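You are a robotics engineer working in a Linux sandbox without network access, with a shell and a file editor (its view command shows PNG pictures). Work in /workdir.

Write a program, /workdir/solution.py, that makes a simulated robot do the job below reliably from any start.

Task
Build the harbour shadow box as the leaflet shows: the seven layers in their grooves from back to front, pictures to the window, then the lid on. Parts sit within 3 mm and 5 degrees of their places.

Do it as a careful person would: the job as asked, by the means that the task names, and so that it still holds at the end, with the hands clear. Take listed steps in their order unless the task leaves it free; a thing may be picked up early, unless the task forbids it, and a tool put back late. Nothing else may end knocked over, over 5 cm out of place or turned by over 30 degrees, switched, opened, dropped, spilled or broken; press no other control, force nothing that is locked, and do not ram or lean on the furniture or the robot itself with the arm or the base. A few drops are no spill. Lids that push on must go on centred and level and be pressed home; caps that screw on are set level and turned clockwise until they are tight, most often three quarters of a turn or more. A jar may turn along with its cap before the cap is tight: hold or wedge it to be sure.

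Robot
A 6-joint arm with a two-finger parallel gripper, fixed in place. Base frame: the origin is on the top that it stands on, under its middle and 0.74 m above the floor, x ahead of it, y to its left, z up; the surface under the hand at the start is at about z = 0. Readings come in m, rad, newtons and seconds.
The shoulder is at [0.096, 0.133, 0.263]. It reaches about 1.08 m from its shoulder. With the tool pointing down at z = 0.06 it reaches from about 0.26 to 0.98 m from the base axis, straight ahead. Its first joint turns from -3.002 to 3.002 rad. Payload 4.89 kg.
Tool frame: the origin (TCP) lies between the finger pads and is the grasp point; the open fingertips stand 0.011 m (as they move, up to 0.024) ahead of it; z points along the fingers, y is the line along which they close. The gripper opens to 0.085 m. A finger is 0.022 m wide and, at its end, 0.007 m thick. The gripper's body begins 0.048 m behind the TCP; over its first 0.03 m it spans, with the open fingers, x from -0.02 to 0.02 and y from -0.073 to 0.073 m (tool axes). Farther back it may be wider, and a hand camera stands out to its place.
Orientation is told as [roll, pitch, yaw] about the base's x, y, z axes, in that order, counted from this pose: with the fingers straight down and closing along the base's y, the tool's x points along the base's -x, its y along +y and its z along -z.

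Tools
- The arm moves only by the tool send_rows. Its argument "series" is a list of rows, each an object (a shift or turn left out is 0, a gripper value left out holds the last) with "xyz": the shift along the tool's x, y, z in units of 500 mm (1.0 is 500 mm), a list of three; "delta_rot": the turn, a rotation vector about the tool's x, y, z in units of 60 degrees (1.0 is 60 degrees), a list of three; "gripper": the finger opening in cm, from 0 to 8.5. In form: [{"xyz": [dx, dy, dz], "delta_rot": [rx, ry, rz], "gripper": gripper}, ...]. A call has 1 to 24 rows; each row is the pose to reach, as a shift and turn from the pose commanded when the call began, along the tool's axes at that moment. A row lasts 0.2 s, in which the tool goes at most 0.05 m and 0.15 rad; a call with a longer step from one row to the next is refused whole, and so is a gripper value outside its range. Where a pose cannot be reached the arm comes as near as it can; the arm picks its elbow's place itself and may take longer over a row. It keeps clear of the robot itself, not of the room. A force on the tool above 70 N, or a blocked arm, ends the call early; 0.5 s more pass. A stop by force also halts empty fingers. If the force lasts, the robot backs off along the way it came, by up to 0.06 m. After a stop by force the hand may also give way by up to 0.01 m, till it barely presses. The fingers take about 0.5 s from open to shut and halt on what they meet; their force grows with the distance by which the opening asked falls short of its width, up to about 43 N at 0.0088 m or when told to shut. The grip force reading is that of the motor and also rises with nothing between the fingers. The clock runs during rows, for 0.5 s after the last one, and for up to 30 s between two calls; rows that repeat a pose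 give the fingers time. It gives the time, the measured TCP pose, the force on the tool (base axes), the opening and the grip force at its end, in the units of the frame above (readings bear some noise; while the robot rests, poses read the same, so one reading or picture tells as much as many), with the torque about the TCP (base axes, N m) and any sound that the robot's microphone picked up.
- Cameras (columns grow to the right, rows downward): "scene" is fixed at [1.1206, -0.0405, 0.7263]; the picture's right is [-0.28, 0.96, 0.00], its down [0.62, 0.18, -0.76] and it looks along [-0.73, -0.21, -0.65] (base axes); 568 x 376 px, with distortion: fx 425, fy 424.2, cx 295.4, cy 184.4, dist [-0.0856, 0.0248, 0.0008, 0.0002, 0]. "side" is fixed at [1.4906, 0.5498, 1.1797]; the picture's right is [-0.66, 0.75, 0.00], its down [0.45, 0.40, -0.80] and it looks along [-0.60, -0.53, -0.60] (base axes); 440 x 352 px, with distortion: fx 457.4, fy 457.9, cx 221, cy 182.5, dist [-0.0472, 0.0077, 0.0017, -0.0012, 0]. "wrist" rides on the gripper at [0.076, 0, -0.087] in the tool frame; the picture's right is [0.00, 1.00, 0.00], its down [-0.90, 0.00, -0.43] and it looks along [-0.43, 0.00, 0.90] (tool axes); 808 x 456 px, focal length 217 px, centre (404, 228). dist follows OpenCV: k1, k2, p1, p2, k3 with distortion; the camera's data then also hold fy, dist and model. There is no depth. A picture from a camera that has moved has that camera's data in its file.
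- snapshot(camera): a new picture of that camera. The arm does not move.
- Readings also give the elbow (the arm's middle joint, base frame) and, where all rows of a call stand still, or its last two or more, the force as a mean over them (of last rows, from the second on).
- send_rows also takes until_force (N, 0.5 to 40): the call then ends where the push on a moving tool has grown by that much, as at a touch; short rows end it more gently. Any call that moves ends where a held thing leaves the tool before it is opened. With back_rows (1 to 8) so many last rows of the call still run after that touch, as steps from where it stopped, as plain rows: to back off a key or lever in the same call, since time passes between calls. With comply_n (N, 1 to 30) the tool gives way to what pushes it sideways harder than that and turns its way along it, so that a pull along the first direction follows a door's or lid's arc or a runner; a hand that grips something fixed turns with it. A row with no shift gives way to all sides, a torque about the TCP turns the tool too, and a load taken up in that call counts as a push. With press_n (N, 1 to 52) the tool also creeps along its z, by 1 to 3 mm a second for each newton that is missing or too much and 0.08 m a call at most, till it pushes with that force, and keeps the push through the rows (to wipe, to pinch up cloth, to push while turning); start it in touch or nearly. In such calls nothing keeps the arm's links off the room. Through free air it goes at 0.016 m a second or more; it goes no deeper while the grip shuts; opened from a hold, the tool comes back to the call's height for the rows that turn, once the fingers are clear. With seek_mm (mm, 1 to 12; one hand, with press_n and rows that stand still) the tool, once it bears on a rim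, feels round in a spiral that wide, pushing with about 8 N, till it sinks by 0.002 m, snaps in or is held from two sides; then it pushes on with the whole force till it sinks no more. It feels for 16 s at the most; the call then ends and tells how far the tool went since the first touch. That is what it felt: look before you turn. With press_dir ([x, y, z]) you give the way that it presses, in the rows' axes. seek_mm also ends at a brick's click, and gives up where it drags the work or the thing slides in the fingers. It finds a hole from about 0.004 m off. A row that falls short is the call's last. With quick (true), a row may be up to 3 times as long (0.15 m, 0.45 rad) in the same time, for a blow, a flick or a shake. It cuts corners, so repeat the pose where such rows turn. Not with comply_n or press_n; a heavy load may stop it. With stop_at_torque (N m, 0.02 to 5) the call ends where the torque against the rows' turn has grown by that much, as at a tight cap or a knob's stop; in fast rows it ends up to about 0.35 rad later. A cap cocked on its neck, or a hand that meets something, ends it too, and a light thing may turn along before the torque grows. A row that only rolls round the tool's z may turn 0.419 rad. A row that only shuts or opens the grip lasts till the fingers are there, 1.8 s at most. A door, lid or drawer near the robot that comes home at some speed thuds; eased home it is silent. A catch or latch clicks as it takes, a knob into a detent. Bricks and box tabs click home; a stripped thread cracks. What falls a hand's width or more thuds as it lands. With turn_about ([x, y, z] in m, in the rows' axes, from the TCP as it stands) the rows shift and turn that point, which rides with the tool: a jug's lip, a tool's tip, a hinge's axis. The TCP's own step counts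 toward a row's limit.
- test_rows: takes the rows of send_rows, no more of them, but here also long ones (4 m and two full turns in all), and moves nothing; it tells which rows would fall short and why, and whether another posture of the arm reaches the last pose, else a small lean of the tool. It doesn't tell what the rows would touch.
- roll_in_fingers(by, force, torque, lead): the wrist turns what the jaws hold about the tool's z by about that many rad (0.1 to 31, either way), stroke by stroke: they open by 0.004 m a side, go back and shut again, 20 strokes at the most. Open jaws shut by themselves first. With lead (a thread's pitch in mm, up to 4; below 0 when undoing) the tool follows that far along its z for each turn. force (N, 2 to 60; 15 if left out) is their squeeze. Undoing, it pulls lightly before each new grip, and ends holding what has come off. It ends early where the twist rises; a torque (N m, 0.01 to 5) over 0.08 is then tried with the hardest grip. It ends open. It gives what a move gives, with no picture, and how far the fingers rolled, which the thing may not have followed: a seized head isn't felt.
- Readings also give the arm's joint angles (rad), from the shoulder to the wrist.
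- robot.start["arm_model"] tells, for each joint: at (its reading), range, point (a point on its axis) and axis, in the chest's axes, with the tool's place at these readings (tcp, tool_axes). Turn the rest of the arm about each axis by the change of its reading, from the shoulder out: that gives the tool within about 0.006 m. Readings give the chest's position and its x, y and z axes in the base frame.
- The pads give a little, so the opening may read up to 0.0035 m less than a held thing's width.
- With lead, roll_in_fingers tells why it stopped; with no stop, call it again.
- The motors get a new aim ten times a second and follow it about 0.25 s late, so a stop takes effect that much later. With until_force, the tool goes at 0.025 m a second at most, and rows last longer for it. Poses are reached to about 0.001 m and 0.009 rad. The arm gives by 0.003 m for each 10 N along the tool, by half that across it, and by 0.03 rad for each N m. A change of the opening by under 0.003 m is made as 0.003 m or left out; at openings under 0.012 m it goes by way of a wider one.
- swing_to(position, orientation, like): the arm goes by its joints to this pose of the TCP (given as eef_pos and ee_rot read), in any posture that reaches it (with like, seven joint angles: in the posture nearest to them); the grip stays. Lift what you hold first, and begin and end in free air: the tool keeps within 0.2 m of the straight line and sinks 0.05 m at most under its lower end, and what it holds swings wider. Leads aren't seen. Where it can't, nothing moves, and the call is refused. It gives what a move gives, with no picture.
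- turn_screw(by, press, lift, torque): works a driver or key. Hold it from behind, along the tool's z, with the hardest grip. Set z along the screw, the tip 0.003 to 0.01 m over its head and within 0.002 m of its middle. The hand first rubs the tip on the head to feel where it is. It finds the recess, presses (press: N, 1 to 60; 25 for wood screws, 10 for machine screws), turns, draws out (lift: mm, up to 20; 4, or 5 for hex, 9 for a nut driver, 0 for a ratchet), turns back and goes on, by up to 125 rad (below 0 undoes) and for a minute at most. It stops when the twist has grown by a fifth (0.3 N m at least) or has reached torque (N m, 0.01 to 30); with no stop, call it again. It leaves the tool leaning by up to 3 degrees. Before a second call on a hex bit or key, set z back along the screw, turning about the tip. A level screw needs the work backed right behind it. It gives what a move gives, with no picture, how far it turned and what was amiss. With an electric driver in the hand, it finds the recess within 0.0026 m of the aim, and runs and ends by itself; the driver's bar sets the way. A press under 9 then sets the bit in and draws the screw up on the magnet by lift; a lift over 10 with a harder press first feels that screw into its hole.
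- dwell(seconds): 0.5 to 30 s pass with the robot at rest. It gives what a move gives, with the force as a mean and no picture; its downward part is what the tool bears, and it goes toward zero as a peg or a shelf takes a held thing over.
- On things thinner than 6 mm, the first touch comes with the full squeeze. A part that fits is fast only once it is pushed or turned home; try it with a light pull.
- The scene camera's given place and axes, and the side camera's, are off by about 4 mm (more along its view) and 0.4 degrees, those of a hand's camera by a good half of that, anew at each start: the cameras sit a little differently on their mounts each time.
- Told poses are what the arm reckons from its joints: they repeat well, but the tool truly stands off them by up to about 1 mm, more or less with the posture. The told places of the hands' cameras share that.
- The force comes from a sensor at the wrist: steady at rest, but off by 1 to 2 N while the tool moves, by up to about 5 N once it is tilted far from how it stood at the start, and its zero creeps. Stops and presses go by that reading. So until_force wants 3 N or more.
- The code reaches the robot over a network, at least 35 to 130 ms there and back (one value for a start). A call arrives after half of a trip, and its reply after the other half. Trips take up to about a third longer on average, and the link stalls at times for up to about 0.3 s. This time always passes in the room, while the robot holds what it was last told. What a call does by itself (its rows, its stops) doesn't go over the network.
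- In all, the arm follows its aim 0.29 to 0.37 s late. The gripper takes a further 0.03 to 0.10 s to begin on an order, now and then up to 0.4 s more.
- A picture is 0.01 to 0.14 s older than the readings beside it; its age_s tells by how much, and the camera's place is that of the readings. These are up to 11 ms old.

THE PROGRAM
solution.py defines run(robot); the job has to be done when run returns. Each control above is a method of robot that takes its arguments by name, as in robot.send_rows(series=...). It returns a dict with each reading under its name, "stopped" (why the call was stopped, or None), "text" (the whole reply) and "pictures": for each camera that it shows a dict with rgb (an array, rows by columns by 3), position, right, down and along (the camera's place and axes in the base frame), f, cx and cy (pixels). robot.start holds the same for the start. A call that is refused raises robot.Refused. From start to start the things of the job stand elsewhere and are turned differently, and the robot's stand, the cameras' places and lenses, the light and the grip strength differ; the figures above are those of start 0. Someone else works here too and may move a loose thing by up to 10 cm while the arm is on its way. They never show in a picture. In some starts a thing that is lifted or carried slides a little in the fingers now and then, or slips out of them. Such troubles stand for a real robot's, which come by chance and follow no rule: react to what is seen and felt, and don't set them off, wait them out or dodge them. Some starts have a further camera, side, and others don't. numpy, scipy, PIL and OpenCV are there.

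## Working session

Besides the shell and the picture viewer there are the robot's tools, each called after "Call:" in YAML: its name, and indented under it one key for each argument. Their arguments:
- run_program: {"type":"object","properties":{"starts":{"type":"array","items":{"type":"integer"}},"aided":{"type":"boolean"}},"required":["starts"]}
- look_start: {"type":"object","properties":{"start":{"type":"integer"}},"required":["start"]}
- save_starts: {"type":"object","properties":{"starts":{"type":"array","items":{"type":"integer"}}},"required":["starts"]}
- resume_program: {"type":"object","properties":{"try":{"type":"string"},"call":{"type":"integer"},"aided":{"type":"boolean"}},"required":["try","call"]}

Start 0 reads:
time_s: 0.0
eef_pos: [0.6018, -0.0059, 0.3907]
ee_rot: [0.0, -0.001, 0.0]
ft_force: [0.0, 0.0, 0.0]
torque: [0.0, 0.0, 0.0]
gripper_width: 0.0851
grip_force: 0.2
joint angles: [-0.262, 0.089, 0.0, 1.62, 1.709, 1.571, -0.26]
elbow: [0.0968, -0.0029, 0.686]
chest position: [-0.0008, 0.0, 0.263]
chest axes: [[1.0, 0.0009, 0.0], [-0.0009, 1.0, 0.0], [0.0, 0.0, 1.0]]
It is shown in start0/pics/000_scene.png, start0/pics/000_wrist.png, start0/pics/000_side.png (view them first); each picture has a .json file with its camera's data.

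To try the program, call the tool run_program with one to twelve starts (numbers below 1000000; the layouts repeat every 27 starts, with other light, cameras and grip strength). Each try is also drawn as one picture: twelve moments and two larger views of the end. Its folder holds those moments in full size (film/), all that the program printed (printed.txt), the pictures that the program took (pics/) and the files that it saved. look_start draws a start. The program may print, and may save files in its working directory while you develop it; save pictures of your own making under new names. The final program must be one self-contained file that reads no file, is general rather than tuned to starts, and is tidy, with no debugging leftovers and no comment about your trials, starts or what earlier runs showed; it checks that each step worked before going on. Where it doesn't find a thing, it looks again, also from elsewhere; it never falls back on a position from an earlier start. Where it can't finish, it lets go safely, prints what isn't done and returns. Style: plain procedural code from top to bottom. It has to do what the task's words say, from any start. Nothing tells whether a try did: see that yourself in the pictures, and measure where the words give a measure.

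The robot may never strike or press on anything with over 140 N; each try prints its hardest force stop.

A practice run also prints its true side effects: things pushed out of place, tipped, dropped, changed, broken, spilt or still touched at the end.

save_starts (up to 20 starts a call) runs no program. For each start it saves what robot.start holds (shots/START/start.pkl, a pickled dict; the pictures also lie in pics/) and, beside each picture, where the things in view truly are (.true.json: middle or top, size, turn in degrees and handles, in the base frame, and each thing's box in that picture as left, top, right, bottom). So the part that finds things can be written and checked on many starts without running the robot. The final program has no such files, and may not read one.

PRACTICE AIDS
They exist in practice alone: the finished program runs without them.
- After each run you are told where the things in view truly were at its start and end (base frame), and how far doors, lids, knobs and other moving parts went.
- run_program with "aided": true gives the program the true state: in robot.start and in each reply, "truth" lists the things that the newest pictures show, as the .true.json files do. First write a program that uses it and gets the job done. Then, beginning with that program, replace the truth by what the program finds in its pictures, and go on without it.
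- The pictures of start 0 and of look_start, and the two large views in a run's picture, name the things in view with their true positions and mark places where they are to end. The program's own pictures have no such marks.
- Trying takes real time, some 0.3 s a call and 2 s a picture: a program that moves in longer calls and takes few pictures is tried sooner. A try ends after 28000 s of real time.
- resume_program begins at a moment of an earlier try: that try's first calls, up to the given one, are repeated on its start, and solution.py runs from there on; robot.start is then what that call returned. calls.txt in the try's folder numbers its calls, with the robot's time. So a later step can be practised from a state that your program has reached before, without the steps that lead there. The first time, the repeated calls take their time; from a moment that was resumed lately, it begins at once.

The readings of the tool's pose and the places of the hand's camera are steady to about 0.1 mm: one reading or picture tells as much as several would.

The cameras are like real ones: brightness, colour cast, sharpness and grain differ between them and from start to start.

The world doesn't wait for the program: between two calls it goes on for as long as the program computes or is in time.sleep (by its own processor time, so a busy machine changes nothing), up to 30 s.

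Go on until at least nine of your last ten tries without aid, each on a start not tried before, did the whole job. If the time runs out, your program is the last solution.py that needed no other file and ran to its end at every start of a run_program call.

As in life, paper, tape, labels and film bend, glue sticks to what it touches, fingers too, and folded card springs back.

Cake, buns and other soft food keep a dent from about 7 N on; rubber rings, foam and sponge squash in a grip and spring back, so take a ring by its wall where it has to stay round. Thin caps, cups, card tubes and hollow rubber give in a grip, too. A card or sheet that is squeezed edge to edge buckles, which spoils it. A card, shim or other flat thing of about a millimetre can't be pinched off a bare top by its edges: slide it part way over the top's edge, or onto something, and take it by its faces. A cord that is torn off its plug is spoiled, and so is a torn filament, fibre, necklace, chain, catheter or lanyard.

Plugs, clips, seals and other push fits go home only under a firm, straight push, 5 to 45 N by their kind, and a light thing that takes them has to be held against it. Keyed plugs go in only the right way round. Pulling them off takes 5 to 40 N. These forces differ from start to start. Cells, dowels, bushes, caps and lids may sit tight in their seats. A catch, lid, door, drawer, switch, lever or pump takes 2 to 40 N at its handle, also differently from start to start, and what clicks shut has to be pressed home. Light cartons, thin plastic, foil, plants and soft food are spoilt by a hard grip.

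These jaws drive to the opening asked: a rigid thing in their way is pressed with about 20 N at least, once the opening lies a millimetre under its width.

```bash
cd /workdir; ls -laR . | head -50; cat start0/pics/*.json; nproc; free -g; python3 -c "import cv2, scipy, numpy; print(cv2.__version__, scipy.__version__, numpy.__version__)"
```

```text
.:
total 16
drwxr-xr-x  4 agent agent 4096 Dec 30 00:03 .
drwxr-xr-x 22 root  root  4096 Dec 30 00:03 ..
drwxr-xr-x  2 agent agent 4096 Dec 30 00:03 pics
drwxr-xr-x  3 agent agent 4096 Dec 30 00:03 start0

./pics:
total 8
drwxr-xr-x 2 agent agent 4096 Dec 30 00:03 .
drwxr-xr-x 4 agent agent 4096 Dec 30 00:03 ..

./start0:
total 12
drwxr-xr-x 3 agent agent 4096 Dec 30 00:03 .
drwxr-xr-x 4 agent agent 4096 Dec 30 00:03 ..
drwxr-xr-x 2 agent agent 4096 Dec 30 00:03 pics

./start0/pics:
total 1112
drwxr-xr-x 2 agent agent   4096 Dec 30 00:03 .
drwxr-xr-x 3 agent agent   4096 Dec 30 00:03 ..
-rw-r--r-- 1 agent agent    277 Jan  1  1970 000_scene.json
-rw-r--r-- 1 agent agent 359357 Jan  1  1970 000_scene.png
-rw-r--r-- 1 agent agent    273 Jan  1  1970 000_side.json
-rw-r--r-- 1 agent agent 233835 Jan  1  1970 000_side.png
-rw-r--r-- 1 agent agent    195 Jan  1  1970 000_wrist.json
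-rw-r--r-- 1 agent agent 519365 Jan  1  1970 000_wrist.png
{"position": [1.1206, -0.0405, 0.7263], "right": [-0.2774, 0.9608, 0.0], "down": [0.6228, 0.1798, -0.7615], "along": [-0.7316, -0.2112, -0.6482], "f": 425.0, "cx": 295.4, "cy": 184.4, "fy": 424.2, "dist": [-0.0856, 0.0248, 0.0008, 0.0002, 0], "model": "radial", "age_s": 0.054}{"position": [1.4906, 0.5498, 1.1797], "right": [-0.6592, 0.752, 0.0], "down": [0.4534, 0.3974, -0.7978], "along": [-0.6, -0.5259, -0.6029], "f": 457.4, "cx": 221.0, "cy": 182.5, "fy": 457.9, "dist": [-0.0472, 0.0077, 0.0017, -0.0012, 0], "model": "radial", "age_s": 0.049}{"position": [0.5259, -0.006, 0.4775], "right": [-0.0014, 1.0, 0.0012], "down": [0.9027, 0.0008, 0.4302], "along": [0.4302, 0.0017, -0.9027], "f": 217.3, "cx": 404.0, "cy": 228.0, "age_s": 0.055}2
               total        used        free      shared  buff/cache   available
Mem:               3           0           3           0           0           3
Swap:              0           0           0
4.12.0 1.16.1 2.3.5
```

View /workdir/start0/pics/000_scene.png

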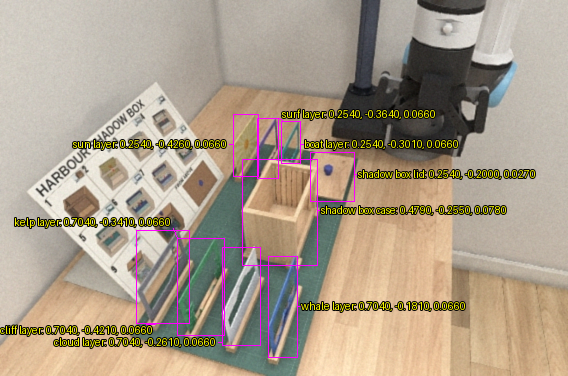

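View /workdir/start0/pics/000_wrist.png

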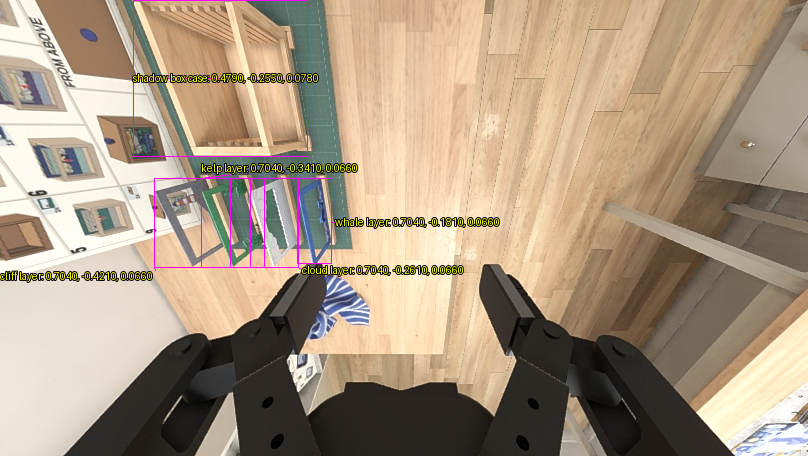

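View /workdir/start0/pics/000_side.png

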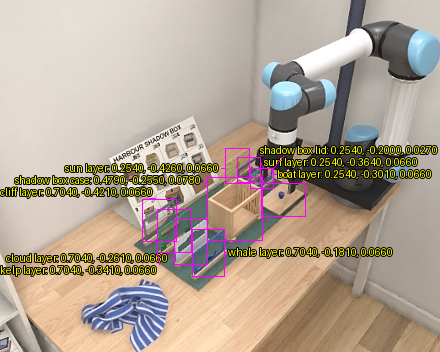

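Call:
save_starts:
  starts: [0,1,2,3,4,5,6,7,8,9,10,11,12,13,14,15,16,17,18,19]

```text
shots/0: start.pkl, pics/000_scene.true.json, pics/000_wrist.true.json, pics/000_side.true.json
shots/1: start.pkl, pics/000_scene.true.json, pics/000_wrist.true.json, pics/000_side.true.json
shots/2: start.pkl, pics/000_scene.true.json, pics/000_wrist.true.json, pics/000_side.true.json
shots/3: start.pkl, pics/000_scene.true.json, pics/000_wrist.true.json, pics/000_side.true.json
shots/4: start.pkl, pics/000_scene.true.json, pics/000_wrist.true.json, pics/000_side.true.json
shots/5: start.pkl, pics/000_scene.true.json, pics/000_wrist.true.json, pics/000_side.true.json
shots/6: start.pkl, pics/000_scene.true.json, pics/000_wrist.true.json, pics/000_side.true.json
shots/7: start.pkl, pics/000_scene.true.json, pics/000_wrist.true.json, pics/000_side.true.json
shots/8: start.pkl, pics/000_scene.true.json, pics/000_wrist.true.json, pics/000_side.true.json
shots/9: start.pkl, pics/000_scene.true.json, pics/000_wrist.true.json, pics/000_side.true.json
shots/10: start.pkl, pics/000_scene.true.json, pics/000_wrist.true.json, pics/000_side.true.json
shots/11: start.pkl, pics/000_scene.true.json, pics/000_wrist.true.json, pics/000_side.true.json
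shots/12: start.pkl, pics/000_scene.true.json, pics/000_wrist.true.json, pics/000_side.true.json
shots/13: start.pkl, pics/000_scene.true.json, pics/000_wrist.true.json, pics/000_side.true.json
shots/14: start.pkl, pics/000_scene.true.json, pics/000_wrist.true.json, pics/000_side.true.json
shots/15: start.pkl, pics/000_scene.true.json, pics/000_wrist.true.json, pics/000_side.true.json
shots/16: start.pkl, pics/000_scene.true.json, pics/000_wrist.true.json, pics/000_side.true.json
shots/17: start.pkl, pics/000_scene.true.json, pics/000_wrist.true.json, pics/000_side.true.json
shots/18: start.pkl, pics/000_scene.true.json, pics/000_wrist.true.json, pics/000_side.true.json
shots/19: start.pkl, pics/000_scene.true.json, pics/000_wrist.true.json, pics/000_side.true.json
```

```bash
cd /workdir; ls -R shots/0; cat shots/0/pics/000_scene.true.json; echo; python3 -c "
import pickle
d=pickle.load(open('shots/0/start.pkl','rb'))
for k,v in d.items():
    if k=='pictures':
        for c,p in v.items(): print(c,{a:(b if a!='rgb' else b.shape) for a,b in p.items()})
    else: print(k,v)
"
```

```text
shots/0:
pics
start.pkl

shots/0/pics:
000_scene.json
000_scene.png
000_scene.true.json
000_side.json
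000_side.png
000_side.true.json
000_wrist.json
000_wrist.png
000_wrist.true.json
{"time_s": 0.0, "things": [{"name": "sun layer", "centre": [0.254, -0.426, 0.066], "size": [0.152, 0.114, 0.002], "yaw": -180.0, "tilt": 89, "foot_top_z": [0.009, 0.123], "box": [233, 114, 258, 176]}, {"name": "cloud layer", "centre": [0.704, -0.261, 0.066], "size": [0.152, 0.114, 0.002], "yaw": -180.0, "tilt": 89, "foot_top_z": [0.009, 0.123], "box": [222, 247, 260, 345]}, {"name": "cliff layer", "centre": [0.704, -0.421, 0.066], "size": [0.152, 0.114, 0.002], "yaw": -180.0, "tilt": 89, "foot_top_z": [0.009, 0.123], "box": [136, 230, 189, 323]}, {"name": "boat layer", "centre": [0.254, -0.301, 0.066], "size": [0.152, 0.114, 0.002], "yaw": -180.0, "tilt": 89, "foot_top_z": [0.009, 0.123], "box": [281, 121, 300, 163]}, {"name": "whale layer", "centre": [0.704, -0.181, 0.066], "size": [0.152, 0.114, 0.002], "yaw": -180.0, "tilt": 88, "foot_top_z": [0.009, 0.123], "box": [268, 256, 297, 357]}, {"name": "surf layer", "centre": [0.254, -0.364, 0.066], "size": [0.152, 0.114, 0.002], "yaw": -180.0, "tilt": 89, "foot_top_z": [0.009, 0.123], "box": [257, 118, 278, 178]}, {"name": "kelp layer", "centre": [0.704, -0.341, 0.066], "size": [0.152, 0.114, 0.002], "yaw": -180.0, "tilt": 88, "foot_top_z": [0.009, 0.123], "box": [177, 238, 224, 335]}, {"name": "shadow box lid", "centre": [0.254, -0.2, 0.027], "size": [0.177, 0.111, 0.036], "yaw": -180.0, "tilt": 0, "foot_top_z": [0.009, 0.045], "box": [310, 152, 354, 201]}, {"name": "shadow box case", "centre": [0.479, -0.255, 0.078], "size": [0.177, 0.111, 0.138], "yaw": -180.0, "tilt": 0, "foot_top_z": [0.009, 0.147], "box": [242, 159, 317, 265]}]}
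stopped None
text time_s: 0.0
eef_pos: [0.6018, -0.0059, 0.3907]
ee_rot: [0.0, -0.001, 0.0]
ft_force: [0.0, 0.0, 0.0]
torque: [0.0, 0.0, 0.0]
gripper_width: 0.0851
grip_force: 0.2
joint angles: [-0.262, 0.089, 0.0, 1.62, 1.709, 1.571, -0.26]
elbow: [0.0968, -0.0029, 0.686]
chest position: [-0.0008, 0.0, 0.263]
chest axes: [[1.0, 0.0009, 0.0], [-0.0009, 1.0, 0.0], [0.0, 0.0, 1.0]]
time_s 0.0
eef_pos [0.6018, -0.0059, 0.3907]
ee_rot [0.0, -0.001, 0.0]
ft_force [0.0, 0.0, 0.0]
torque [0.0, 0.0, 0.0]
gripper_width 0.0851
grip_force 0.2
joint angles [-0.262, 0.089, 0.0, 1.62, 1.709, 1.571, -0.26]
elbow [0.0968, -0.0029, 0.686]
chest position [-0.0008, 0.0, 0.263]
chest axes [[1.0, 0.0009, 0.0], [-0.0009, 1.0, 0.0], [0.0, 0.0, 1.0]]
scene {'position': array([ 1.1206, -0.0405,  0.7263]), 'right': array([-0.2774,  0.9608,  0.    ]), 'down': array([ 0.6228,  0.1798, -0.7615]), 'along': array([-0.7316, -0.2112, -0.6482]), 'f': 425.0, 'cx': 295.4, 'cy': 184.4, 'fy': 424.2, 'dist': array([-0.0856,  0.0248,  0.0008,  0.0002,  0.    ]), 'model': 'radial', 'age_s': 0.054, 'rgb': (376, 568, 3)}
wrist {'position': array([ 0.5259, -0.006 ,  0.4775]), 'right': array([-0.0014,  1.    ,  0.0012]), 'down': array([9.027e-01, 8.000e-04, 4.302e-01]), 'along': array([ 0.4302,  0.0017, -0.9027]), 'f': 217.3, 'cx': 404.0, 'cy': 228.0, 'age_s': 0.055, 'rgb': (456, 808, 3)}
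side {'position': array([1.4906, 0.5498, 1.1797]), 'right': array([-0.6592,  0.752 ,  0.    ]), 'down': array([ 0.4534,  0.3974, -0.7978]), 'along': array([-0.6   , -0.5259, -0.6029]), 'f': 457.4, 'cx': 221.0, 'cy': 182.5, 'fy': 457.9, 'dist': array([-0.0472,  0.0077,  0.0017, -0.0012,  0.    ]), 'model': 'radial', 'age_s': 0.049, 'rgb': (352, 440, 3)}
arm_model {'at': [-0.26128, 0.08849, 0.0, 1.61984, 1.70955, 1.57045, -0.26023], 'range': [[-2.96706, 2.96706], [-1.65806, 1.95477], [0.0, 0.0], [0.03491, 2.86234], [-1.15192, 4.76475], [-2.96706, 2.96706], [-3.05433, 3.05433]], 'point': [[0.06, 0.0, 0.0], [0.0956, 0.1333, 0.0], [0.0956, 0.1333, 0.0], [0.0981, -0.0029, 0.4234], [0.4732, -0.1032, 0.3696], [0.506, 0.0195, 0.3696], [0.6028, -0.0063, 0.2697]], 'axis': [[0.0, 0.0, 1.0], [0.2583, 0.9661, 0.0], [0.0, 0.0, 0.0], [0.2583, 0.9661, 0.0], [-0.2583, -0.9661, 0.0], [-0.9661, 0.2583, -0.001], [0.0011, 0.0001, -1.0]], 'slides': [False, False, False, False, False, False, False], 'tcp': [0.6029, -0.0063, 0.1276], 'tool_axes': [[-1.0, 0.0009, -0.0011], [0.0009, 1.0, 0.0001], [0.0011, 0.0001, -1.0]]}
```

Call:
save_starts:
  starts: [20,21,22,23,24,25,26,27,28,29]

```text
shots/20: start.pkl, pics/000_scene.true.json, pics/000_wrist.true.json, pics/000_side.true.json
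shots/21: start.pkl, pics/000_scene.true.json, pics/000_wrist.true.json, pics/000_side.true.json
shots/22: start.pkl, pics/000_scene.true.json, pics/000_wrist.true.json, pics/000_side.true.json
shots/23: start.pkl, pics/000_scene.true.json, pics/000_wrist.true.json, pics/000_side.true.json
shots/24: start.pkl, pics/000_scene.true.json, pics/000_wrist.true.json, pics/000_side.true.json
shots/25: start.pkl, pics/000_scene.true.json, pics/000_wrist.true.json, pics/000_side.true.json
shots/26: start.pkl, pics/000_scene.true.json, pics/000_wrist.true.json, pics/000_side.true.json
shots/27: start.pkl, pics/000_scene.true.json, pics/000_wrist.true.json, pics/000_side.true.json
shots/28: start.pkl, pics/000_scene.true.json, pics/000_wrist.true.json, pics/000_side.true.json
shots/29: start.pkl, pics/000_scene.true.json, pics/000_wrist.true.json, pics/000_side.true.json
```

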